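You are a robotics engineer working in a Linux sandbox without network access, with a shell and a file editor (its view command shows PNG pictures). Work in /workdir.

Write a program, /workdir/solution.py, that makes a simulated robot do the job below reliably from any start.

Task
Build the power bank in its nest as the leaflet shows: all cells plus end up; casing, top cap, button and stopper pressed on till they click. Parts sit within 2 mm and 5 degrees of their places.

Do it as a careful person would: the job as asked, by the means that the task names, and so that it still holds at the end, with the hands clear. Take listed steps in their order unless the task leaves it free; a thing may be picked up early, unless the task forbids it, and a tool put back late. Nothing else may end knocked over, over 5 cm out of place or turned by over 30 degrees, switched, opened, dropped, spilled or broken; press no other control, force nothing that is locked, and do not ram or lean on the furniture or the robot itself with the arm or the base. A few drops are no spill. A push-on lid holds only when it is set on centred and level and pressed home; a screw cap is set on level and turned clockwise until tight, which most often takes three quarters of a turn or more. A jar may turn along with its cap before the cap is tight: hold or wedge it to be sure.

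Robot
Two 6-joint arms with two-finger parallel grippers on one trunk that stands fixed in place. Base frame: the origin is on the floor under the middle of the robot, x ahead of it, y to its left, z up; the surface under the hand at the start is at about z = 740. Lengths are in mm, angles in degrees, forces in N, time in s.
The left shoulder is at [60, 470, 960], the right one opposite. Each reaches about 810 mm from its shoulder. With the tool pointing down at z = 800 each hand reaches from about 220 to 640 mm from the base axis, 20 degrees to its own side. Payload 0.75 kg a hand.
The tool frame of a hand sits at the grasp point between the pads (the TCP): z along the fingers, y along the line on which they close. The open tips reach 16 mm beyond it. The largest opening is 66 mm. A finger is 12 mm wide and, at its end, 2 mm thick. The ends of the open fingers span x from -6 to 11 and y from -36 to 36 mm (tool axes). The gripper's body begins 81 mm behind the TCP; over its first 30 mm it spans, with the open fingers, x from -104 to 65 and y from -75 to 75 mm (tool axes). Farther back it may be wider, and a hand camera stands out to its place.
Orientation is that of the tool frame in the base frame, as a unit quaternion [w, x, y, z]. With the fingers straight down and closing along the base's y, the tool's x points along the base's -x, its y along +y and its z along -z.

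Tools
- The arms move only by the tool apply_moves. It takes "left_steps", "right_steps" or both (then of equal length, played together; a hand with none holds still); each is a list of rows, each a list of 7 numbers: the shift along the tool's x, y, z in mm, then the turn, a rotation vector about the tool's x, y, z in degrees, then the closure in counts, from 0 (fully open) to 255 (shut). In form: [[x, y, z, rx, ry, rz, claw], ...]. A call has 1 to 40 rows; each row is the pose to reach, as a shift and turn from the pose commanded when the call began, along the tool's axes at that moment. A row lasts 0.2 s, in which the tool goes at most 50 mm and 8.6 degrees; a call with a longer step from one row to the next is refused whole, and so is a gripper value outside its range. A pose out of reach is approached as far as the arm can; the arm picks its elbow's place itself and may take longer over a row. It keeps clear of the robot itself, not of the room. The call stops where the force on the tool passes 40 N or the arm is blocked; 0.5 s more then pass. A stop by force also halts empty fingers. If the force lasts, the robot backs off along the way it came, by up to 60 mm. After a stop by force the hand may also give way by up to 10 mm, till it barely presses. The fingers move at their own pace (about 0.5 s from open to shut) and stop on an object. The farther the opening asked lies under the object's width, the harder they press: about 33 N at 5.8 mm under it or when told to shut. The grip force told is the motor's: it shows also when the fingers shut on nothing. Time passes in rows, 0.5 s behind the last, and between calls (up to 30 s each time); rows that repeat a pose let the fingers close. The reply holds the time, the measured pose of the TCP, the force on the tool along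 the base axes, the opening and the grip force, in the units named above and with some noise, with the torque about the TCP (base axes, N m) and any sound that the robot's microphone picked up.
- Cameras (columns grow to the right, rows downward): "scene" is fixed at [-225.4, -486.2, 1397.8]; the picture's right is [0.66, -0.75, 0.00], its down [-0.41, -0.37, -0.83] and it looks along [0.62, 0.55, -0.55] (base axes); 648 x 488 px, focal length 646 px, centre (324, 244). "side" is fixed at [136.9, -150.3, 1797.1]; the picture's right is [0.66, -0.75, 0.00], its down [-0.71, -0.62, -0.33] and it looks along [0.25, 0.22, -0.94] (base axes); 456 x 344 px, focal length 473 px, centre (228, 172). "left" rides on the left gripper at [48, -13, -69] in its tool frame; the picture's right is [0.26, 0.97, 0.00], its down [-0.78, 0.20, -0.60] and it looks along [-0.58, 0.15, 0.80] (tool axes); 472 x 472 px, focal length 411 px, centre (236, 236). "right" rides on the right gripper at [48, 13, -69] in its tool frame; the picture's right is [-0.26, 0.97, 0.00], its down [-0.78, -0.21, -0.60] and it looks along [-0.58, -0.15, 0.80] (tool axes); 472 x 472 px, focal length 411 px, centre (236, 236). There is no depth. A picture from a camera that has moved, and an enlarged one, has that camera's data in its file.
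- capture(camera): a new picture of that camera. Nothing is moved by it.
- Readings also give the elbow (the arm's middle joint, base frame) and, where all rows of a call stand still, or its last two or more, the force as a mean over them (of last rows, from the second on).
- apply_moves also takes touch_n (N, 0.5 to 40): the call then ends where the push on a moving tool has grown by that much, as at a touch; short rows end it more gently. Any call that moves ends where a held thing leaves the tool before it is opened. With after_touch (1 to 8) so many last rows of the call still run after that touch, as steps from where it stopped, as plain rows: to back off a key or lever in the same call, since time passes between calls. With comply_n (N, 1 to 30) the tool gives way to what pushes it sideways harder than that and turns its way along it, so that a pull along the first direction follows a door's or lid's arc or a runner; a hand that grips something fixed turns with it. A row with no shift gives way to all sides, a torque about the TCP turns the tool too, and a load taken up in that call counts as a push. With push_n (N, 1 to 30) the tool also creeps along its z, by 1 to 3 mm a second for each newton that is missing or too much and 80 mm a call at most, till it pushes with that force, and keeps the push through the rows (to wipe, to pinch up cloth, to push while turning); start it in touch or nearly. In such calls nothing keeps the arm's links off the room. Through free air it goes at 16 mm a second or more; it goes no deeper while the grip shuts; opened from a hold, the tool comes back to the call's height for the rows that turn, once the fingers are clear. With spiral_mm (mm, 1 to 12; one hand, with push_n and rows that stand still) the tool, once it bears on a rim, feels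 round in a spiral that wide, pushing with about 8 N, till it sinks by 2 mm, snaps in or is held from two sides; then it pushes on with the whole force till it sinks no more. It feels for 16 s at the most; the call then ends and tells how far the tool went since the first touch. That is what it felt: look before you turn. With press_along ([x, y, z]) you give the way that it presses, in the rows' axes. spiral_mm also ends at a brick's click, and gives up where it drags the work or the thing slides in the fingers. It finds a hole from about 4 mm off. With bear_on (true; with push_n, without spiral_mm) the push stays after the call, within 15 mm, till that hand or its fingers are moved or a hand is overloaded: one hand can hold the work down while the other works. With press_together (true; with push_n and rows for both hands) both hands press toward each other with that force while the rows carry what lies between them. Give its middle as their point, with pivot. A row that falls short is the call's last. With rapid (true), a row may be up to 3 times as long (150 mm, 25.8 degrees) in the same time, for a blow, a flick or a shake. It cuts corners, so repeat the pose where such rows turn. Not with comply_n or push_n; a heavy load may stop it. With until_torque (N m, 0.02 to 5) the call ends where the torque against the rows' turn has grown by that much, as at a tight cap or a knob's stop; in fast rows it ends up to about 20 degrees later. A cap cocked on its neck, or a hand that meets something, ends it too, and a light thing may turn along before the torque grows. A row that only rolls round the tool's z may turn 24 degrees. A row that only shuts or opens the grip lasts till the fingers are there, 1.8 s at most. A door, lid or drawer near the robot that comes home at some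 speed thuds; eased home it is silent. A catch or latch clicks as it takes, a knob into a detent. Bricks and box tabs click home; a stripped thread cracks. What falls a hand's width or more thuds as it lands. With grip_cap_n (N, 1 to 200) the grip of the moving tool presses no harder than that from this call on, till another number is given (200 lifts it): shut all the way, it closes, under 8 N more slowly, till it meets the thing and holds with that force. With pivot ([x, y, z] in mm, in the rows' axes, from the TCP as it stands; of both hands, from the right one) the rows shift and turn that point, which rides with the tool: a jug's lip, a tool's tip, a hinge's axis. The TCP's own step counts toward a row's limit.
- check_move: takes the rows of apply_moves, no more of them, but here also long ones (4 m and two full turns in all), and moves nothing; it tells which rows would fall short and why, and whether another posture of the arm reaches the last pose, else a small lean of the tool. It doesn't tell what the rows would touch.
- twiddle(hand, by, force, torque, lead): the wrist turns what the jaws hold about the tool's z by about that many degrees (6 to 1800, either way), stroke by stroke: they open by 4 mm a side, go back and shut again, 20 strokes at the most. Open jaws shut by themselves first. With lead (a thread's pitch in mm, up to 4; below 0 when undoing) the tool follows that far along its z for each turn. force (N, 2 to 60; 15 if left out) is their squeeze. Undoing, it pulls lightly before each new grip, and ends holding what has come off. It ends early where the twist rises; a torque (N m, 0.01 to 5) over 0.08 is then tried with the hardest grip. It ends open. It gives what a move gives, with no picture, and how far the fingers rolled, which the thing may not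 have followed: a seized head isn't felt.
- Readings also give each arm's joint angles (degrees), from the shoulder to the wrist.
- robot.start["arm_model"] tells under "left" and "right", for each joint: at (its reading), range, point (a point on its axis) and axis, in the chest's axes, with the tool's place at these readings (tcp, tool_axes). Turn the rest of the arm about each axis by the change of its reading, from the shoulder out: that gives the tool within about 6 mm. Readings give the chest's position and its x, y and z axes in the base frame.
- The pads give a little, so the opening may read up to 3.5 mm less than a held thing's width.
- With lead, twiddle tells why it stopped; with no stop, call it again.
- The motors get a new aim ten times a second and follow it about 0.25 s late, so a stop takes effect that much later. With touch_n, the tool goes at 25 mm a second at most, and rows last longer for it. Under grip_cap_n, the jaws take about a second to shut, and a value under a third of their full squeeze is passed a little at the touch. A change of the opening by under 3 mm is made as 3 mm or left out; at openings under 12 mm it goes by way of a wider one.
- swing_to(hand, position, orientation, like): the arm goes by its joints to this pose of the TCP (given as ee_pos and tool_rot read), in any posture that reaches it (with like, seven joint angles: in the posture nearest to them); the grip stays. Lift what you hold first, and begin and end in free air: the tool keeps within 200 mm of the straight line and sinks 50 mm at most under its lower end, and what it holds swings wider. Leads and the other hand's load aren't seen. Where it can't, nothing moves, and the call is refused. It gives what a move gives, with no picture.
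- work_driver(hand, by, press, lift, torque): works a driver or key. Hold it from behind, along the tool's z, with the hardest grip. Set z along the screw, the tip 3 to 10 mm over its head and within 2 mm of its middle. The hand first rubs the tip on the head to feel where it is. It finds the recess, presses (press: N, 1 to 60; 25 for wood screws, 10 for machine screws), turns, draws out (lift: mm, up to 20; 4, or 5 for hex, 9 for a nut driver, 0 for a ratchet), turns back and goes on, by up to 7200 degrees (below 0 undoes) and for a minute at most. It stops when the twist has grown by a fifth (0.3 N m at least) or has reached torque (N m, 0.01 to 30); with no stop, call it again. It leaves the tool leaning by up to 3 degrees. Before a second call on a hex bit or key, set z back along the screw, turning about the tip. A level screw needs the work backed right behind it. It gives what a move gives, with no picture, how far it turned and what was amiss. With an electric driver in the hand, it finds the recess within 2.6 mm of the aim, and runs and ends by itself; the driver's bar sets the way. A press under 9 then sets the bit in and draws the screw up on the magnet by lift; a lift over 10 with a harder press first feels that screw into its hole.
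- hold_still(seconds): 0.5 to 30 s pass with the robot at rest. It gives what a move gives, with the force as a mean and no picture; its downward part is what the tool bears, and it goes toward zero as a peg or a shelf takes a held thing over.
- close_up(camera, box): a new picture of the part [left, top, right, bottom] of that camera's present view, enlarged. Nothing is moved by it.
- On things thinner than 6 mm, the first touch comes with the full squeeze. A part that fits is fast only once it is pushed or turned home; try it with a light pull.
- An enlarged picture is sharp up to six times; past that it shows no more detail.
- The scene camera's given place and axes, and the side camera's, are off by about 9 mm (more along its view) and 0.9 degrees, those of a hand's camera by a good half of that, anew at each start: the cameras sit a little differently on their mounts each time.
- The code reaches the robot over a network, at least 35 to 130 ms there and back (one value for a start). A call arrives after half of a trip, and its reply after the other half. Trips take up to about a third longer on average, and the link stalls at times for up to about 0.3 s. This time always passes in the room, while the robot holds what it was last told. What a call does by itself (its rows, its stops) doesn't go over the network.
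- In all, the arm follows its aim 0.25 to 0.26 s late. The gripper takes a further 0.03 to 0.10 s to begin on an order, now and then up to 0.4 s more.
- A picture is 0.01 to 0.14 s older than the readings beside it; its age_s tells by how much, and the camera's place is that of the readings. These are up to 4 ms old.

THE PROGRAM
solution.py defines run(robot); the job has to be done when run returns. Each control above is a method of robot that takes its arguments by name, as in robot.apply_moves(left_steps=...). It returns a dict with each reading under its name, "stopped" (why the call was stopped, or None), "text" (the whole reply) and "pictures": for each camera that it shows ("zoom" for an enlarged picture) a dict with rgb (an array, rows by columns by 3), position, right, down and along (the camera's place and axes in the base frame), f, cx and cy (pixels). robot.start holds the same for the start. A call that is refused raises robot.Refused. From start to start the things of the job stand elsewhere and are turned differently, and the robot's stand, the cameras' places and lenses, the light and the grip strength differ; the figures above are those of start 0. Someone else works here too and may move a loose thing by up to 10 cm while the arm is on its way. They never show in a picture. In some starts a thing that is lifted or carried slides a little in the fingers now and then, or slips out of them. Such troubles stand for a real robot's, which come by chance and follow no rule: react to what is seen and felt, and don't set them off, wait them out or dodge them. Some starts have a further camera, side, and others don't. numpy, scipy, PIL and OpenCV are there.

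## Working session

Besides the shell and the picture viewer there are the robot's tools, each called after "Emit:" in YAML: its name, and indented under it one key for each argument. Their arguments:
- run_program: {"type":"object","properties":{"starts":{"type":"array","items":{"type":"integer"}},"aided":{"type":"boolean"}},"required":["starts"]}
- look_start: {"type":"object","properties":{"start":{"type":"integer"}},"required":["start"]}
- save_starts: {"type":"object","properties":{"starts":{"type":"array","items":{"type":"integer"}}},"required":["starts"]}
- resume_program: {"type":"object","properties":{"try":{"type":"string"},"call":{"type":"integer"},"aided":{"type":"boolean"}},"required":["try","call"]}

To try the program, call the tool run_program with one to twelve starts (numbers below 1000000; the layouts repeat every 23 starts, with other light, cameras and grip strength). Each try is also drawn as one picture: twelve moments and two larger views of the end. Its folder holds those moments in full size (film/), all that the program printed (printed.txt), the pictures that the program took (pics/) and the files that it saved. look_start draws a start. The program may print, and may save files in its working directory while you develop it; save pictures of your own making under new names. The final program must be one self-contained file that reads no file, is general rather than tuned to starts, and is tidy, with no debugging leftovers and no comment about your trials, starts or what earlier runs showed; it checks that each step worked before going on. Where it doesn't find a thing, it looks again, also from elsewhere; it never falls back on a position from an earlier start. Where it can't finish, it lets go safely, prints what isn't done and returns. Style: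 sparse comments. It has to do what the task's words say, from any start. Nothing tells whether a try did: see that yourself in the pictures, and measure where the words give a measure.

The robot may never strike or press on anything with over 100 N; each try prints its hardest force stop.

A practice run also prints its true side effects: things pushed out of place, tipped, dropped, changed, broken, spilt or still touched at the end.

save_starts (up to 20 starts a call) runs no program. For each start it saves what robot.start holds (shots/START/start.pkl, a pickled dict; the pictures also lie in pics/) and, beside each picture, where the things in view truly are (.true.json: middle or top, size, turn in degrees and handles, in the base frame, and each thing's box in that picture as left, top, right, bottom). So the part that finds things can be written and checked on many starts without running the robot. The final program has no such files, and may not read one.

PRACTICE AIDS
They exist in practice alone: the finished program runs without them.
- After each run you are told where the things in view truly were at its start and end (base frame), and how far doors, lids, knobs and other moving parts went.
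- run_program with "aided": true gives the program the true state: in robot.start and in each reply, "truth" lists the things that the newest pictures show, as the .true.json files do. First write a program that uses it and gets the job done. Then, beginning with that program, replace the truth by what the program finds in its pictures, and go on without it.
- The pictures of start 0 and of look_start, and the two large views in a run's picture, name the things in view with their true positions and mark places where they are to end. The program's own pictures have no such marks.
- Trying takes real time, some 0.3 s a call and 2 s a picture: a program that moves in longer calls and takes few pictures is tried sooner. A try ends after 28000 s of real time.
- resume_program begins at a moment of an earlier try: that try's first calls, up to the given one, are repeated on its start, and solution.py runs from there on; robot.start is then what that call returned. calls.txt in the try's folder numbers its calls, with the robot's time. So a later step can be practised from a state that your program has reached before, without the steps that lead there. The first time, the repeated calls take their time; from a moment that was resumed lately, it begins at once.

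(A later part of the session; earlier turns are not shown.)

```bash
cd /workdir; sed -n 278,495p src/l_work.py
```

```text
                rig.dip(arm, self.points().mean(0), height - low + 0.5)
            if self.height().mean() > height - 1:
                break
        if self.height().mean() > low + 1.2 and self.gate.rub and not self.step.clicks:
            rig.bear(arm, arm.tool(), self.points().mean(0), 7)
        return self.step.clicks or self.height().mean() < low + 3.5

    def line_up(self, height):
        """Brings a sloping part's lower end to the wall and its upper end over the opening, so that it falls in when let go."""
        arm, rig = self.arm, self.rig
        rig.steer(arm, self.tool_at(height, 1.5 * self.uphill), self.points(), (1, 0.45, 0.8), 3, self.axes)
        tolerance = np.where(self.leading[:, None], (0.5, 0.5, 0.9), (9, 0.35, 9))
        for tries in (6, 0, 6, 0, 6):
            if not tries:
                self.look()
            miss = rig.steer(arm, self.tool_at(height, -0.5 * self.uphill), apply(arm.grasp, self.corners), tolerance, tries, self.axes)
            if not tries and miss < 1.4:
                break
        return self.height().max() < self.gate.height - 1

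    def clicked(self):
        return self.rig.clicks > self.clicks

    def press(self, arm, point):
        """Pushes down harder and harder till there is a click."""
        start = arm.tool()
        with contextlib.suppress(Trouble):
            for force in PUSHES:
                if not self.clicked():
                    self.rig.bear(arm, shifted(start, (arm.tool() - start)[2, 3] * EZ), point, force)
        self.rig.bear(arm, arm.tool(), point, 0)

    def touch(self, X):
        """Sets the shut fingertips of a hand lightly on the point X; tells the arm and the point on it that touches."""
        job, rig = self.job, self.rig
        room, options = Room(job.heights(), np.full(EXTENT, TABLE, np.float32)), []
        turns = np.array(list(itertools.product(range(0, 360, 15), range(-40, 41, 5))), float)
        R = self.axes @ about(2, turns[:, 0]) @ DOWN @ about(1, turns[:, 1])
        points = TIP + 4.5 * np.outer(np.clip(-R[:, 2, 0] / 0.08, -1, 1), EX)
        T = pose(X - (R @ points[..., None])[..., 0], R)
        for arm in job.arms:
            cost = rate_tool(arm, T, np.zeros(len(T)), room)[0] + (turns[:, 1] / 25) ** 2 + np.abs(R[:, :, 1] @ self.axes[:, 0])
            cost += np.nan_to_num(np.abs(arm.joints(T) - arm.q).max(1)) / 100
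            options.append((cost.min(), arm, cost.argmin()))
        cost, arm, k = min(options, key=lambda option: option[0])
        if not np.isfinite(cost):
            raise Trouble('out of reach')
        arm.opening = 66
        job.travel(arm, arm.joints(shifted(T[k], 18 * EZ)))
        rig.anchor(arm)
        self.look(arm)
        rig.grip(arm, 0, grip_cap_n=HARD_GRIP)
        rig.line(arm, shifted(T[k], 3 * EZ), 5)
        rig.steer(arm, shifted(T[k], 2.5 * EZ), points[k][None], (0.7, 0.7, 1), 6, self.axes)
        rig.land(arm, points[k])
        self.stack.jog(arm)
        return arm, points[k]

    def seen(self):
        """Where the part lies now that it is let go, and how far its corners are from their places."""
        job, thing, shots = self.job, self.thing, self.look()
        seat = min(twins_of(thing.kind, self.guided(self.place)), key=lambda T: norm(gap(T, thing.T)[3:]))
        best = job.refit(thing, shots, spread((1.2, 1.2, 0.4), (0.5, 0.5, 1)), seat)
        high, (length, width, _) = self.step.gates[-1].height, thing.mesh.hi
        tilts = [about(axis, sign * min(np.degrees(high / size / 2), 20)) for axis, size in ((0, width), (1, length)) for sign in (-1, 1)]
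        for askew in [pose(high * EZ), *(pose(high / 2 * EZ, R) for R in tilts if length > 45)]:
            fit = job.refit(thing, shots, spread(1.5, (3, 1.5, 1.5), self.axes), seat @ askew)
            if fit.score > best.score + 0.04:
                best = fit
        if best.score < 0.2:
            raise Lost('the %s is gone from its seat' % thing.kind)
        thing.T = best.T
        return apply(best.T, self.corners) - apply(seat, self.corners)

    def settle(self, off):
        """Nudges a part that lies on a rim toward its place, with a fingertip near its worse end."""
        ends = off.reshape(2, 2, 3).mean(1)
        worse = int(np.argmax(norm(ends)))
        normal = self.thing.T[:3, 2] * (1, 1, 0)
        way = unit(-ends[worse] * (1, 1, 0) / 2 + unit(normal) * min(norm(normal) / 0.03, 1))
        spot = apply(self.thing.T, ((2 * worse - 1) * 42, 0, 2 if self.thing.kind in PLATES else self.thing.mesh.hi[2]))
        arm, _ = self.touch(spot)
        self.rig.line(arm, shifted(arm.tool(), way * (norm(ends[worse, :2]) + 2.5) - EZ), 2, free=False)
        self.job.withdraw(arm)

    def review(self):
        """Brings both cameras back to look at the part."""
        self.job.look_over(self.arm, self.thing, self.leg.hold)
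        self.watcher = self.job.watch(self.arm, self.scene())

    def check(self):
        """Makes sure that the part let go lies in its seat, or ready to be pressed home."""
        limit = self.gate.height - 1.2 if self.step.clicks else 1.8
        for attempt in range(5):
            off = self.seen()
            if off[:, 2].max() < limit or self.clicked():
                return
            if attempt == 4 or self.thing.kind in ('cell', 'casing', *SMALL) or norm(off).max() > 12:
                raise Trouble('the %s is not in its seat' % self.thing.kind)
            self.settle(off)
            self.review()

    def put_in(self):
        job, arm, thing, step = self.job, self.arm, self.thing, self.step
        self.approach()
        for self.gate in step.gates:
            self.descend(self.gate.height + 3)
            self.enter()
        if step.clicks and self.lowest() < 0.3:
            self.press(arm, self.points().mean(0))
        if thing.kind == 'casing' and not self.clicked():
            raise Trouble('the casing does not click')
        job.let_go(arm, self.leg.release)
        self.stack.jog(arm)
        if not self.clicked():
            self.check()
        for _ in range(3):
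            if step.clicks and not self.clicked():
                presser, point = self.touch(apply(thing.T, (0, 0, thing.mesh.hi[2])))
                self.press(presser, point)
                job.withdraw(presser)
        if step.clicks and not self.clicked():
            job.doubts.append('the %s did not click' % thing.kind)

    def run(self):
        try:
            self.put_in()
        finally:
            self.stack.place(0 * self.stack.mean)
        self.thing.T, self.thing.step = self.place, self.step
        self.job.loose.remove(self.thing)
        self.job.built.append(self.thing)


# ---------------------------------------------------------------- handling the parts

# Thin plates roll out of a hard grip.
GRIPS, HARD_GRIP = {'green plate': 5, 'red plate': 5, 'board': 15}, 200
TIPS = TIP + np.outer((-0.1, 0.1), EY)
PATIENCE = 2600  # seconds after which no further attempt is begun


class Leg:
    """One carry of a part: by which arm and grasp, from which pose to which, and whether that is its seat."""

    def __init__(self, thing, arms, grasps, legs, cost):
        source, target, choice = legs[0]
        self.thing, self.cost, self.last = thing, cost, len(legs) == 1
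        self.arm, self.grasp = arms[choice // len(grasps)], grasps[choice % len(grasps)]
        self.start, skew = source.ways[source.way[choice]]
        self.hold = inv(self.start) @ skewed(self.start @ self.grasp.T, *skew)
        self.end = target.ways[target.way[choice]][0]
        self.opening, self.release, self.failures = source.opening[choice], target.opening[choice], 0


@contextlib.contextmanager
def shunning(arm, T):
    """Makes the arm's plans avoid the tool pose T from now on if something goes wrong meanwhile."""
    try:
        yield
    except Lost:
        raise
    except Trouble:
        arm.shunned.append(T)
        raise


def holds(arm, grasp):
    return arm.width > 0.25 and -4.5 < arm.width - grasp.width < 3


def squared(grasp, planned):
    """A part's pose in the tool frame, centred between the fingers and flat to them as the planned grasp has it."""
    pinch = apply(planned.T, TIP)
    R = turn_onto(grasp[:3, :3] @ planned.T[:3, 1], EY) @ grasp[:3, :3]
    return pose(apply(grasp, pinch) * (1, 0, 1) - R @ pinch, R)


class Builder(Table):

    def __init__(self, robot):
        super().__init__(robot)
        self.leg, self.stale, self.doubts, self.cleared = None, True, [], collections.Counter()

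    def part(self, kind):
        return next(thing for thing in [self.nest] + self.built if thing.kind == kind)

    def seat(self, step):
        return self.part(step.base).T @ step.seat

    def steps_left(self):
        return [step for step in STEPS if all(thing.step is not step for thing in self.built)]

    def outlook(self, thing, without):
        """The step for a thing, its seat, and the heights of the stack and of all else when its turn has come."""
        steps, stack = self.steps_left(), list(self.built)
        own = [step for step in steps if step.kind == thing.kind]
        step = own[0 if own[0] is steps[0] else -1]
        for coming in steps[:steps.index(step) + 1]:
            stack.append(Thing(coming.kind, next(t for t in [self.nest] + stack if t.kind == coming.base).T @ coming.seat))
        gone = {earlier.kind for earlier in steps[:steps.index(step)]} - {thing.kind}
        rest = self.heights([thing, *without, *self.built, *(t for t in self.loose if t.kind in gone)])
        return step, stack[-1].T, height_map([t.body() for t in stack[:-1]]), rest

    def route(self, thing, aside=False, later=False, without=(), held=None, avoid=(), spots=8):
        """The first leg of the best way for a thing to its seat, or None.

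        aside: by way of a spot on the table, away from the points to avoid; later: as it would be when its turn has come;
        held: the leg that has it in hand.
        """
        step, seat, stack, rest = self.outlook(thing, without)
        then, grasps = np.maximum(stack, rest), list(grasps_of(thing.kind))
        now = then if later else self.heights([thing, *without])
        if held:
            T = inv(held.arm.grasp)
            grasps.append(Grasp(apply(T, TIP), T[:3, :3], 0, held.grasp.width, 0, held.grasp.last))
        goal = Station([sloped(thing.kind, T, slope) for T in twins_of(thing.kind, seat) for slope in {step.slope, -step.slope}])
        floor = np.maximum(stack if thing.kind == 'cell' else seat[2, 3] + step.rim - step.spare, rest).astype(np.float32)
```

```bash
cd /workdir; cat src/j_rig.py; cat src/f_arm.py
```

```text
# ---------------------------------------------------------------- moving the arms

def between(A, B, pace):
    """Poses along the straight line from A to B, at most pace mm apart."""
    d = gap(B, A)
    share = np.linspace(0, 1, int(max(norm(d[:3]), 6 * norm(d[3:])) / pace) + 2)[1:, None]
    return pose(A[:3, 3] + share * d[:3], rot(share * d[3:]) @ A[:3, :3])


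def reachable(arm, T):
    """T, drawn toward the shoulder as far as the arm needs."""
    wrist = T[..., :3, 3] - HAND * T[..., :3, 2] - arm.stand()[:3, 3]
    level = wrist * (1, 1, 0)
    most = np.sqrt((REACH + 4) ** 2 - wrist[..., 2] ** 2)
    return shifted(T, -unit(level) * np.maximum(norm(level) - most, 0)[..., None])


def hand_points(arm):
    """Points on the hand and on its load, in the tool frame."""
    points = [opened(FINGER_ENDS[::3], max(arm.width, arm.opening)), opened(FINGER_ROOTS, arm.width), HAND_BODY]
    if arm.load:
        points.append(apply(arm.grasp, box_points(*zip(arm.load.mesh.lo, arm.load.mesh.hi), 15)))
    return np.concatenate(points)


def ways_along(q0, path):
    """The way each joint goes in each row of a path; one that hardly moves rests, one that pauses keeps its way."""
    steps = np.diff(np.r_[[q0], path], axis=0)
    ways = np.sign(steps) * (np.abs(steps) > 0.004) * (np.abs(steps).sum(0) > 0.07)
    for k in range(1, len(ways)):
        ways[k] = np.where(ways[k], ways[k], ways[k - 1])
    return ways


# How far a move typically misses: as a whole, and joint by joint.
TOOL_JITTER, JOINT_JITTER = spread(0.52, 0.13), np.diag([0.03, 0.1, 0.08, 0.04, 0.05, 0.04]) ** 2
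JOINT_SETS = np.array(list(itertools.product((0, 1), repeat=6))[1:])


class Rig:
    def __init__(self, robot):
        self.robot = robot
        self.arms = [Arm(name, robot.start) for name in ('left', 'right')]
        self.clicks, self.time = 0, 0.0

    def take(self, reply):
        self.clicks += 'snap' in reply['text'] or 'click' in reply['text']
        self.time = reply.get('time', self.time)
        for arm in self.arms:
            arm.read(reply)
        return reply

    def anchor(self, arm):
        """Rows count from the commanded pose, which drifts and is unknown after a stop; a swing in free air sets it."""
        aim = arm.lead(arm.q, 0)
        T = chain(arm.shoulder, aim)[0]
        try:
            self.take(self.robot.swing_to(hand=arm.name, position=T[:3, 3].tolist(), like=arm.angles,
                                          orientation=np.roll(Rotation.from_matrix(T[:3, :3]).as_quat(), 1).tolist()))
            arm.aim, arm.aim_known = aim, True
        except self.robot.Refused:
            pass

    def send(self, aims, **options):
        """Plays joint aims, given row by row for one or both arms."""
        if not all(np.isfinite(rows).all() for rows in aims.values()):
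            raise Trouble('out of reach')
        aims = {arm: within_limits(arm.aim, rows) for arm, rows in aims.items()}
        count = max(map(len, aims.values()))
        for first in range(0, count, 40):
            part = {arm: rows[np.minimum(np.arange(first, min(first + 40, count)), len(rows) - 1)] for arm, rows in aims.items()}
            steps = {arm.name + '_steps': arm.rows(rows).tolist() for arm, rows in part.items()}
            reply = self.take(self.robot.apply_moves(**steps, **options))
            stopped = reply['stopped'] or 'out of reach' in reply['text'] and 'out of reach'
            for arm, rows in part.items():
                arm.aim = arm.q if stopped else rows[-1]
                arm.aim_known &= not stopped
            if stopped:
                raise Trouble('the arm was stopped: %s' % stopped)

    def follow(self, paths, wait=0, free=True):
        """Takes the arms along joint paths, after taking up their slack; in free air this also teaches how large that is."""
        if not all(np.isfinite(path).all() for path in paths.values()):
            raise Trouble('out of reach')
        aims, sure = {}, {}
        for arm, path in paths.items():
            ways = ways_along(arm.q, path)
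            sure[arm] = ways[-1] * (np.abs(path[-1] - np.r_[[arm.q], path][max(len(path) - 2, 0)]) > 0.4)
            aims[arm] = np.r_[[arm.lead(arm.q, 0.8 * ways[0])], arm.lead(path, ways)[[*range(len(path)), *[-1] * wait]]]
        self.send(aims)
        for arm in paths:
            if free and arm.aim_known:
                arm.learn(sure[arm])

    def line(self, arm, T, pace=12, wait=0, free=True):
        self.follow({arm: arm.joints(reachable(arm, between(arm.tool(), T, pace)))}, wait, free)

    def grip(self, arm, opening, push_on=False, **options):
        arm.opening = np.clip(opening, 0, 66)
        self.send({arm: (arm.aim if push_on else arm.lead(arm.q, 0))[None]}, **options)

    def shot(self, arm, X=None):
        """A picture by the arm's camera, enlarged to show the points X if they are given."""
        if X is None:
            return Shot(self.take(self.robot.capture(camera=arm.name))['pictures'][arm.name], arm)
        u = arm.camera.pixels(apply(inv(arm.tool() @ arm.lens()), X))
        side = int(np.clip(np.ptp(u, axis=0).max() + 20, 90, arm.camera.size.min()))
        corner = np.clip((u.min(0) + u.max(0) - side) / 2, 0, arm.camera.size - side).astype(int)
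        reply = self.take(self.robot.close_up(camera=arm.name, box=[*corner.tolist(), *(corner + side).tolist()]))
        return Shot(reply['pictures']['zoom'], arm)

    def steer(self, arm, goal, points, tolerance, tries, axes=np.eye(3)):
        """Corrects the tool till the points it carries are that near, along the axes, to where they would be at the goal.

        Tells how far off they stay, in tolerances.
        """
        tolerance, extra = np.broadcast_to(tolerance, points.shape), np.zeros((2, 6))
        for attempt in range(tries + 1):
            off = ((apply(goal, points) - apply(arm.tool(), points)) @ axes / tolerance).ravel()
            if attempt == tries or np.abs(off).max() < 1 + attempt / tries / 2:
                return np.abs(off).max()
            J = (axes.T @ arm.motion(arm.q, points) / tolerance[..., None]).reshape(-1, 6)
            T, pivots, hinges = chain(np.zeros(3), arm.q)
            inverse = np.linalg.pinv(twists(pivots, hinges, T[:3, 3]))
            # Every joint that moves adds its jitter, so only those are used that are worth it.
            some = J * JOINT_SETS[:, None]
            steps = np.linalg.solve(np.swapaxes(some, 1, 2) @ some + np.eye(6), (off @ some)[..., None])[..., 0]
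            jitter = np.sum(some @ (inverse @ TOOL_JITTER @ inverse.T + JOINT_JITTER) * some, (1, 2))
            step, before = steps[np.argmin(np.sum((off - steps @ J.T) ** 2, 1) + jitter)], arm.q
            way = np.sign(step)
            ways = np.array([way < 0, way > 0])
            self.send({arm: (arm.lead(before + step, way) + (extra * ways).sum(0))[None]})
            # A joint that stuck or missed is aimed that much farther or nearer when it next goes the same way.
            stuck = (arm.q - before) * way < 0.3 * np.abs(step)
            extra += ways * np.where(stuck, 0.08 * way, 0.4 * np.clip(before + step - arm.q, -0.5, 0.5))

    def dip(self, arm, point, depth):
        """Lowers a point that the tool carries by the shoulder alone, which the other joints' jitter does not disturb."""
        turn = -depth / arm.motion(arm.q, point[None])[0, 2, 1]
        self.follow({arm: arm.q + np.linspace(0, turn, int(abs(depth) / 2.5) + 2)[1:, None] * SHOULDER}, free=False)

    def land(self, arm, point):
        """Lowers a point that is nearly there till it rests lightly on what is under it."""
        for _ in range(3):
            before = apply(arm.tool(), point)[2]
            self.dip(arm, point, 2.4)
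            if before - apply(arm.tool(), point)[2] < 1.2:
                return

    def bear(self, arm, T, point, force):
        """Makes a point on the tool push straight down with that force."""
        self.send({arm: np.linspace(arm.aim, arm.pushing(T, point, -force * EZ), 4)[[1, 2, 3, 3]]})

    def rub(self, arm, T, point, force, sideways):
        """Bears down on a point and pushes it sideways, once all round."""
        forces = np.roll(circle(2 * sideways, -force, n=8), int(2 * sideways), 0)
        self.send({arm: arm.pushing(T, point, np.r_[forces, forces[:1], [-force * EZ]])})

    def course(self, arm, goal, room):
        """Joint angles row by row to the goal: up, across and down, as low as the room allows."""
        ends = [arm.tool(), arm.tool(goal)]
        points, ways = hand_points(arm), []
        for T, q in zip(ends, (arm.q, goal)):
            inward = unit((arm.shoulder - T[:3, 3]) * (1, 1, 0))
            ways.append([(0, q[None])])
            for rise, back in itertools.product((20, 40, 70, 110, 170), (0, 50, 130)):
                up = shifted(T, min(rise, 40) * EZ)
                steps = np.r_[between(T, up, 20), between(up, shifted(T, rise * EZ + back * inward), 35)[int(rise <= 40 and not back):]]
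                steps = arm.joints(reachable(arm, steps))
                if np.all((steps > LOWER_LIMIT) & (steps < UPPER_LIMIT)):
                    ways[-1].append((rise + back, np.r_[[q], steps]))
        best = -np.inf, None
        for (_, out), (_, home) in sorted(itertools.product(*ways), key=lambda pair: pair[0][0] + pair[1][0]):
            path = np.r_[out, subdivided(out[-1], [home[-1]], 42), home[::-1][1:]]
            T = arm.tool(np.linspace(path[:-1], path[1:], 4, axis=1)[:, :3].reshape(-1, 6))
            T = np.r_[T, ends[1:]]
            gone = np.r_[0, np.cumsum(norm(np.diff(T[:, :3, 3], axis=0)))]
            clear = room.over(room.wide, T, points)
            spare = (clear - np.minimum(32, np.minimum(clear[0] + 0.7 * gone, clear[-1] + 0.7 * (gone[-1] - gone)))).min()
            if spare > best[0]:
                best = spare, path[1:]
            if spare > -2:
                break
        if best[0] < -22:
            raise Trouble('no way for the arm')
        return best[1]


def twists(points, axes, X):
    """Columns: the nudge of a body at X per degree of turn about each axis."""
    return np.swapaxes(np.concatenate([np.cross(axes, X[..., None, :] - points) * np.pi / 180, axes], -1), -1, -2)


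ERROR_SIZES = np.repeat((2.0, 5.0, 0.5, 6.0, 0.7), (6, 3, 3, 3, 3))
CLAW_WIDTHS, CLAW_COUNTS = (0, 12.1, 18.9, 27.1, 35, 49.9, 66), (255, 210, 180, 150, 120, 60, 0)
# A joint rests off its aim by its sag, and by its slack in the direction it went; both grow with the hand's lever (m).
SAG, SAG_BY_LEVER = np.array([(0, 0.1, -0.25, 0, -0.11, 0), (0, -3.2, 0, -3.6, -3.2, 0)])
SLACK, SLACK_BY_LEVER = np.array([(0.16, 0.55, 0.38, 0.17, 0.2, 0.21), (0, 1.3, 0, 0, 0, 0)])
STIFFNESS = np.radians([172, 255, 227, 58, 110, 12]) * 1000  # N mm a degree
SHOULDER = np.eye(6)[1]


class Arm:
    """One arm: its readings, its aim, and the errors that lie between the readings and the truth."""

    def __init__(self, name, start):
        self.name, self.side = name, 1 if name == 'left' else -1
        self.shoulder = np.array([60.0, 470.0 * self.side, 960.0])
        self.error = np.zeros(18)  # joint offsets, nudge of the shoulder, nudge of the camera on its mount
        self.doubt, self.balance = np.diag(ERROR_SIZES ** 2), np.ones(3)
        self.trim = np.eye(4)  # a further correction that holds for one piece of work
        self.shunned = []  # tool poses at which something went wrong
        self.read(start)
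        self.aim, self.aim_known, self.opening = self.q.copy(), False, self.width
        self.sag, self.slack = SAG.copy(), SLACK.copy()
        self.load = self.grasp = None  # the thing held, and its pose in the tool frame
        self.camera = View(start['pictures'][name])
        self.mount = inv(chain(self.shoulder, self.q)[0]) @ self.camera.T

    def read(self, reply):
        if self.name + '_tool_rot' not in reply:
            return
        w, x, y, z = reply[self.name + '_tool_rot']
        told = pose(reply[self.name + '_ee_pos'], Rotation.from_quat([x, y, z, w]).as_matrix())
        q = np.array(reply[self.name + '_joint angles'])[[0, 1, 3, 4, 5, 6]] * np.where([1, 0, 0, 1, 0, 1], -self.side, 1)
        T, points, axes = chain(self.shoulder, q)
        J = twists(points, axes, T[:3, 3])
        weighted = J.T / np.repeat((0.08, 0.05), 3) ** 2
        self.q = q + np.linalg.solve(weighted @ J + np.eye(6) / 0.04 ** 2, weighted @ gap(told, T))
        self.width, self.angles = reply[self.name + '_grip_width'], list(reply[self.name + '_joint angles'])
        self.squeeze = reply[self.name + '_gripper_force']

    def stand(self):
        return self.trim @ pose(self.shoulder + self.error[6:9], rot(self.error[9:12]))

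    def tool(self, q=None):
        return self.stand() @ chain(np.zeros(3), (self.q if q is None else q) + self.error[:6])[0]

    def lens(self):
        return self.mount @ pose(self.error[12:15], rot(self.error[15:]))

    def joints(self, T):
        return solve_joints(np.zeros(3), inv(self.stand()) @ T) - self.error[:6]

    def sway(self, q, X):
        """How the camera's errors nudge a body at X that is fixed to it: (..., 6, 18)."""
        T, points, axes = chain(np.zeros(3), q + self.error[:6])
        B = self.stand()
        camera = B @ T @ self.lens()
        eye, shift = np.swapaxes(camera[..., :3, :3], -1, -2), np.broadcast_to(np.eye(6, 3), X.shape[:-1] + (6, 3))
        return np.concatenate([twists(apply(B, points), axes @ B[:3, :3].T, X), shift,
                               twists(B[:3, 3], np.broadcast_to(np.eye(3), eye.shape), X),
                               shift @ camera[..., :3, :3], twists(camera[..., None, :3, 3], eye, X)], -1)

    def fingers(self):
        return [(mesh, self.tool() @ pose((0, side * self.width / 2, 0))) for side, mesh in FINGERS.items()]

    def motion(self, q, points):
        """How points that the tool carries move per degree of each joint: (points, 3, 6)."""
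        _, pivots, hinges = chain(np.zeros(3), q + self.error[:6])
        X = apply(self.tool(q), points)
        return twists(apply(self.stand(), pivots), np.broadcast_to(hinges, (len(X), 6, 3)), X)[:, :3]

    def lead(self, q, way):
        """The aim that takes each joint to q going that way (-1 or 1), or lets it rest there (0)."""
        T, points, axes = chain(np.zeros(3), q)
        lever = -np.degrees(twists(points, axes, (points[..., 3, :] + T[..., :3, 3]) / 2)[..., 2, :]) / 1000
        return q + self.sag + SAG_BY_LEVER * lever + way * (self.slack + SLACK_BY_LEVER * lever)

    def pushing(self, T, point, force):
        """The aim that lies just so far past the tool pose T that a point on the tool pushes with that force."""
        q = self.joints(T)
        return self.lead(q, 0.5 * SHOULDER * force.any()) + np.degrees(force @ self.motion(q, point[None])[0]) / STIFFNESS

    def learn(self, way):
        miss = 0.06 * np.clip(self.aim - self.lead(self.q, way), -0.5, 0.5)
        self.sag = SAG + np.clip(self.sag - SAG + miss * np.abs(way), -0.25, 0.25)
        self.slack = SLACK + np.clip(self.slack - SLACK + miss * way, -0.12, 0.12)

    def rows(self, aims):
        D = inv(chain(self.shoulder, self.aim)[0]) @ chain(self.shoulder, aims)[0]
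        return np.c_[D[:, :3, 3], rotvec(D[:, :3, :3]), np.full(len(D), np.interp(self.opening, CLAW_WIDTHS, CLAW_COUNTS))]


def subdivided(q0, stops, pace):
    """Joint angles row by row through the stops, at most pace mm (and a sixth as many degrees) a row."""
    path = []
    for q in stops:
        T = chain(np.zeros(3), np.linspace(q0, q, 9))[0]
        D = inv(T[:-1]) @ T[1:]
        size = max(8 * norm(D[:, :3, 3]).max(), 48 * norm(rotvec(D[:, :3, :3])).max(), 5 * np.abs(q - q0).max())
        path += list(np.linspace(q0, q, int(size / pace) + 2)[1:])
        q0 = q


def within_limits(q0, aims):
    """The aims, with more put in where a step is too long for one row."""
    rows = []
    for q in aims:
        D = inv(chain(np.zeros(3), q0)[0]) @ chain(np.zeros(3), q)[0]
        count = int(max(norm(D[:3, 3]) / 48, norm(rotvec(D[:3, :3])) / 8.3)) + 1
        rows += list(np.linspace(q0, q, count + 1)[1:])
        q0 = q
    return np.array(rows)
```

```bash
cd /workdir; cat src/k_job.py
```

```text
# ---------------------------------------------------------------- keeping track of the table

SURVEY = np.array([(250, 430, 0), (430, 430, 0), (440, 270, 0), (420, 100, -15), (250, 50, 0), (250, 240, 0)])
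SURVEY_SHIFTS = [(0, 0, 0), (25, 40, 18), (-15, -20, -18), (10, 70, -10)]
LEAST_SCORE, GOOD_SCORE = 0.26, 0.5
STAND = 846.0  # the height of the robot's own stand, along the near edge of the maps


def orbit(arm, target, distances, slants, headings=(-180, 180), count=4000):
    """Random tool poses in which the camera looks at the target, from within those ranges."""
    rng = np.random.default_rng(count)
    distance, slant, heading, roll, u, v = (rng.uniform(*span, count) for span in (
        distances, slants, headings, (-180, 180), (-8, 8), (-20, 3)))
    R = about(2, heading) @ about(1, 180 - slant)
    return pose(target - distance[:, None] * R[..., 2], R @ about(2, roll) @ about(0, v) @ about(1, u)) @ inv(arm.lens())


def box_of(mesh, T):
    return apply(T, list(itertools.product(*zip(mesh.lo, mesh.hi))))


def bearing(v):
    return np.degrees(np.arctan2(v[..., 1], v[..., 0]))


def unspun(kind, T, like):
    """T, for a round part turned about its axis to be most like the other pose."""
    return pose(T[:3, 3], turn_onto(like[:3, 2], T[:3, 2]) @ like[:3, :3]) if kind in KINDS and KINDS[kind].is_round else T


def same_place(a, b):
    return a.kind == b.kind and norm(a.middle() - b.middle()) < 8 and (
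        a.kind in SMALL or norm(np.ptp(box_of(*a.body()), axis=0) - np.ptp(box_of(*b.body()), axis=0)) < 16)


class Table:
    """What is known of the things on the table, and the looking that keeps it so."""

    def __init__(self, robot):
        self.rig = Rig(robot)
        self.arms = self.rig.arms
        self.furniture, self.loose, self.built, self.missed = [], [], [], []
        self.fixed = np.full(EXTENT, TABLE, np.float32)
        self.nest, self.sweeps = None, 0

    def heights(self, without=()):
        return np.maximum(self.fixed, height_map([thing.body() for thing in self.loose + self.built if thing not in without]))

    def room(self, without=()):
        return Room(self.heights(without))

    def around(self, X, without=()):
        """Bodies near the point X that may hide others."""
        things = [thing for thing in self.loose + self.built + self.furniture if thing.kind in (*KINDS, 'nest', 'cell mat')]
        bodies = [thing.body() for thing in things if thing not in without and norm(thing.middle() - X) < 75 + max(thing.mesh.hi)]
        return bodies + [(arm.load.mesh, arm.tool() @ arm.grasp) for arm in self.arms if arm.load and arm.load not in without]

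    def hiding(self, things, shots):
        hands = [body for arm in self.arms if any(shot.arm is not arm for shot in shots) for body in arm.fingers()]
        return self.around(things[0].middle(), things) + hands

    def other(self, arm):
        return self.arms[arm is self.arms[0]]

    def high(self, arm, x, y, yaw):
        return arm.joints(reachable(arm, pose((x, y * arm.side, 990), about(2, yaw * arm.side) @ DOWN)))

    def park(self, arm, room):
        arm.opening = arm.opening if arm.load else 66
        home = self.high(arm, *SURVEY[0])
        if np.abs(arm.q - home).max() > 6:
            self.rig.follow({arm: self.rig.course(arm, home, room)})

    def travel(self, arm, q, room=None):
        """Takes the arm to the joint angles q, and first parks the other if that is in the way."""
        room, other = room or self.room(), self.other(arm)
        path = self.rig.course(arm, q, room)
        if between_arms(arm, path, other).min() < 90:
            self.park(other, room)
        self.rig.follow({arm: path}, wait=1)

    def sweep(self):
        """Pictures of the whole table from above; the arms take turns over its middle."""
        stops, shots = SURVEY + SURVEY_SHIFTS[self.sweeps % len(SURVEY_SHIFTS)], []
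        self.sweeps += 1
        for k in range(len(stops)):
            goals = {arm: self.high(arm, *stops[(k + lag) % len(stops)]) for arm, lag in zip(self.arms, (0, len(stops) // 2))}
            for arm in self.arms * (k == 0):
                arm.opening = 66
                self.travel(arm, goals[arm])
            if k:
                self.rig.follow({arm: subdivided(arm.q, [q], 42) for arm, q in goals.items()}, wait=1)
            shots += [self.rig.shot(arm) for arm in self.arms]
        return shots

    def viewpoints(self, arm, T, X, room, share=0.99):
        """Joint angles for those tool poses T that leave the hand room and give its camera a free view of the points X."""
        q = arm.joints(T)
        good = (strain(q) < 2) & (T[:, 0, 3] > 200) & (T[:, 2, 2] < -0.4)
        T, q = T[good], q[good]
        camera = T @ arm.lens()
        u = arm.camera.pixels(apply(inv(camera), X))
        at = np.clip(u.astype(int), 0, arm.camera.size - 1)
        shown = arm.camera.inside(u, 12) & (self.windows[arm][at[..., 1], at[..., 0]] > 0)
        line = X + np.linspace(0.12, 1, 16)[:, None, None, None] * (camera[:, None, :3, 3] - X)
        shown &= np.all(line[..., 2] > room.tight[cell_of(line)], 0)
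        good = shown.mean(1) >= share
        if good.any():
            good[good] = room.over(room.wide, T[good], np.r_[opened(np.r_[FINGER_ENDS, FINGER_ROOTS], 66), HAND_BODY]) > 20
        return q[good]

    def calibrate(self, shots):
        """Finds the nest and learns each arm's errors from looking at it from several sides."""
        fits = [(shot, fit) for shot in shots if (fit := sight_nest(shot))]
        if not fits:
            raise Trouble('the nest is not in sight')
        nest = Thing('nest', levelled(max(fits, key=lambda f: f[1].score)[1].T, TABLE + 10))
        sightings = [Sighting(shot, nest, fit) for shot, fit in fits if norm(gap(fit.T, nest.T)[:2]) < 70]
        anchor = {nest: (nest.T, spread((100, 100, 0.2), (0.05, 0.05, 20)))}
        calibrate(self.arms, sightings, anchor)
        for shot in shots:
            shot.place()
        backdrop = [(thing.mesh, shifted(thing.T, -20 * EX)) for thing in find_furniture(Evidence(shots, nest))]
        self.fixed = height_map(backdrop, TABLE + 95)
        room = Room(self.fixed, height_map(backdrop))
        for arm in self.arms:
            q = self.viewpoints(arm, orbit(arm, nest.T[:3, 3], (200, 330), (0, 50), count=9000), box_of(*nest.body()), room, 0.7)
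            seen = 0
            for _ in range(9):
                if seen == 5 or not len(q):
                    break
                J = arm.sway(q, np.tile(nest.T[:3, 3], (len(q), 1))) / np.sqrt(np.diag(MODEL_ERROR))[:, None]
                gain = np.linalg.slogdet(J @ arm.doubt @ np.swapaxes(J, 1, 2) + np.eye(6))[1]
                best = q[np.argmax(gain - np.abs(q - arm.q).max(1) / 150)]
                q = q[np.abs(q - best).max(1) > 20]
                self.travel(arm, best, room)
                shots.append(self.rig.shot(arm))
                fit = sight_nest(shots[-1], nest)
                if fit:
                    sightings.append(Sighting(shots[-1], nest, fit))
                    calibrate(self.arms, sightings, anchor)
                    seen += sightings[-1].misfit < 40
            if seen < 3:
                raise Trouble('the nest could not be seen well enough')
        for shot in shots:
            shot.place()
        return nest

    def survey(self):
        """Looks the table over; the first time this also calibrates the arms and finds the furniture."""
        shots = self.sweep()
        first = not self.nest
        if first:
            self.windows = {shot.arm: 1 - shot.cover(shot.fingers(), margin=4) for shot in shots[:2]}
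            nest = self.calibrate(shots)
            evidence = Evidence(shots, nest)
            evidence.furniture = self.furniture = [nest] + find_furniture(evidence)
            self.nest, self.area = nest, work_area(evidence)
            self.fixed = height_map([thing.body() for thing in self.furniture])
            self.fixed[0] = STAND
        self.take_stock(shots)
        for thing in self.loose:
            if first and thing.kind in PLATES and abs(thing.T[2, 3] - TABLE - 13) < 3:
                thing.T = levelled(thing.T, TABLE + 13)
                self.fixed = np.maximum(self.fixed, height_map([(SHAPES['riser'], thing.T)]))

    def take_stock(self, shots):
        """Finds all parts that are not built in yet."""
        wanted = collections.Counter({name: kind.count for name, kind in KINDS.items()})
        wanted -= collections.Counter(thing.kind for thing in self.built)
        evidence = Evidence(shots, self.nest, self.furniture, self.built)
        ground, plates = np.minimum(self.fixed, TABLE + 6), [name for name in wanted if name in PLATES]
        found = find_parts(evidence, wanted, self.area, ground) + find_parts(evidence, plates, self.area, ground, 7)
        if self.built:
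            stack = height_map([thing.body() for thing in self.built])
            found += find_parts(evidence, wanted, cv2.dilate(stack, disc(8)) > TABLE, np.full(EXTENT, stack.max()))
        for thing in self.loose:
            fit = self.refit(thing, best_shots(shots, *thing.body(), 4), spread(1.5, 1))
            found.append((0.14 if fit.points < 30 else 0.9 * fit.score * (fit.score > 0.35), thing))
        found = [(worth * 0.6 ** self.misses(thing), thing) for worth, thing in found]
        self.loose = [next((old for old in self.loose if same_place(old, thing)), thing)
                      for thing in choose_parts(found, wanted, self.built)]

    def misses(self, thing):
        """How often this thing was looked for here in vain."""
        return sum(same_place(thing, missed) for missed in self.missed)

    def lose(self, thing):
        self.loose.remove(thing)
        self.missed.append(thing)
        raise Lost('the %s is not where it was' % thing.kind)

    def refit(self, thing, shots, cov, T=None):
        T = thing.T if T is None else T
        fit = fit_part(shots, thing.mesh, T, cov, self.hiding([thing], shots))
        fit.T = unspun(thing.kind, fit.T, T)
        return fit

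    def locate(self, thing, shots, cov, T=None):
        """A refit that also copes with the thing being much farther off than expected."""
        near, far = (self.refit(thing, shots, cov * k, T) for k in (1, 12))
        if max(near.score, far.score) < GOOD_SCORE and thing.mesh.hi[0] > 45 and thing in self.loose:
            slid = [self.refit(thing, shots, cov * 6, near.T @ pose((x, 0, 0))) for x in (-45, -30, -15, 15, 30, 45)]
            far = max([far] + [fit for fit in slid if fit.score > GOOD_SCORE], key=lambda fit: fit.score)
        return self.refit(thing, shots, cov, far.T) if far.score > near.score + 0.07 else near

    def close_look(self, X, slants, heading=None, unlike=(), distances=(145, 230)):
        """An enlarged shot of the points X, looking along that heading or unlike those shots; None if there is no view."""
        heights, target, options = self.heights(), X.mean(0), []
        room = Room(heights, np.where(norm(GRID_POINTS - target[:2]) < norm(X - target).max() + 3, TABLE, heights))
        headings = (-180, 180) if heading is None else (heading - 40, heading + 40)
        for arm in self.arms:
            q = self.viewpoints(arm, orbit(arm, target, distances, slants, headings), X, room, 0.85)
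            sight = target - (arm.tool(q) @ arm.lens())[:, :3, 3]
            cost = norm(sight) / 100 + strain(q) / 2 + np.abs(q - arm.q).max(1) / 80
            for shot in unlike:
                cost += np.maximum(60 - angle(sight, target - shot.T[:3, 3]), 0) / 10
            options += [(cost.min(), arm, q[cost.argmin()])] if len(q) else []
        if options:
            _, arm, q = min(options, key=lambda option: option[0])
            arm.opening = 66
            self.travel(arm, q)
            return self.rig.shot(arm, target + 1.35 * (X - target))

    def examine(self, thing):
        """Finds out from near which way up and round a part lies, where the survey cannot tell."""
        if thing.kind in SMALL:
            self.examine_small(thing)
        elif thing.kind == 'casing':
            self.examine_casing(thing)
        elif thing.kind == 'cell' and abs(thing.T[2, 2]) < 0.95:
            self.examine_cell(thing)
        elif thing.kind == 'cell':
            thing.T, thing.polarity = max((thing.T, thing.turned(OVER)), key=lambda T: T[2, 2]), 1.2
        thing.examined = True

    def examine_small(self, thing):
        X, shots = thing.middle() + 9 * np.array(list(itertools.product((-1, 1), (-1, 1), (-0.4, 1)))), []
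        for _ in range(2):
            shots.append(self.close_look(X, (38, 60), unlike=shots) or self.close_look(X, (0, 38), unlike=shots))
            if not shots[-1]:
                raise Trouble('the %s cannot be looked at' % thing.kind)
        kind, others = KINDS[thing.kind], self.hiding([thing], shots)
        alike = [shot.cover([self.nest.body()], kind.colour, 6) | shot.cover(
            [t.body() for t in self.loose + self.built if t is not thing and KINDS[t.kind].colour == kind.colour], margin=12)
            for shot in shots]

        def worth(T):
            return np.mean([outline_match(shot, thing, T, others, mask) for shot, mask in zip(shots, alike)])

        guesses = []
        for rest, _ in kind.rests:
            yaws = range(0, 360 if abs(rest[2, 2]) < 0.9 else 1 if kind.is_round else 180, 20)
            poses = [pose(thing.middle(), about(2, yaw) @ rest) @ inv(centred(thing.mesh)) for yaw in yaws]
            guesses += sorted(poses, key=worth)[-3:]
        fits = [fit_part(shots, thing.mesh, T, spread(1.5, 7), others, count=200, rounds=6) for T in guesses]
        score, T = max(((fit.score * worth(fit.T) ** 2, fit.T) for fit in fits), key=lambda pair: pair[0])
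        if score < 0.12 / (1 + self.misses(thing)):
            self.lose(thing)
        for up in (EZ, -EZ):
            if angle(T[:3, 2], up) < 12:
                T = pose(apply(T, (0, 0, 6)), turn_onto(T[:3, 2], up) @ T[:3, :3]) @ pose((0, 0, -6))
        thing.T = T

    def examine_casing(self, thing):
        poses = [thing.turned(twin) for twin in KINDS['casing'].twins]
        thing.T = max(poses, key=lambda T: T[0, 1] - 2 * T[2, 1] + T[2, 2])
        X = apply(thing.T, [(x, -14.2, z) for x in (-40, 40) for z in (15, 67)])
        shot = self.close_look(X, (0, 35)) if thing.T[2, 1] < -0.5 else self.close_look(X, (35, 62), bearing(thing.T[:3, 1]))
        if shot:
            thing.T = self.refit(thing, [shot], spread((3, 3, 1), (1, 1, 2))).T
            if label_ink(shot, thing.turned(about(1, 180))) > 1.2 * label_ink(shot, thing.T):
                thing.T = thing.turned(about(1, 180))

    def examine_cell(self, thing):
        for T in sorted((thing.T, thing.turned(OVER)), key=lambda T: -T[2, 2]) * 2:
            shot = self.close_look(apply(T, circle(20, 66, n=8) + 3 * EZ), (35, 62), bearing(-T[:3, 2]))
            if shot:
                thing.T = self.refit(thing, [shot], spread(2, 2)).T
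                self.check_poles(thing, [shot])
            if thing.polarity > 1.2:
                return

    def check_poles(self, thing, shots):
        """Turns a cell's pose end for end if the shots, with all seen before, say so; tells whether it did."""
        if thing.kind == 'cell' and thing.polarity < 3:
            thing.polarity += plus_sign(shots, thing, self.hiding([thing], shots))
        swapped = thing.polarity < 0
        if swapped:
            thing.T, thing.polarity = thing.turned(about(1, 180)), -thing.polarity
        return swapped

    def audit(self):
        """Looks whether the parts built in are still there, and strikes off those that are not."""
        X, shots = np.concatenate([box_of(*thing.body()) for thing in self.built]), []
        front = bearing(self.nest.T[:3, 1])
        for heading in (front - 35, front + 35):
            shots += filter(None, [self.close_look(X, (25, 55), heading, distances=(220, 340))])
        for thing in self.built[::-1]:
            fit = self.refit(thing, shots, spread((2, 2, 1), (1, 1, 1.5)))
            if fit.points > 150 and fit.score < 0.2:
                self.built = [t for t in self.built if t is not thing and t.step.base != thing.kind]
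            elif thing.kind != 'cell':
                break
```

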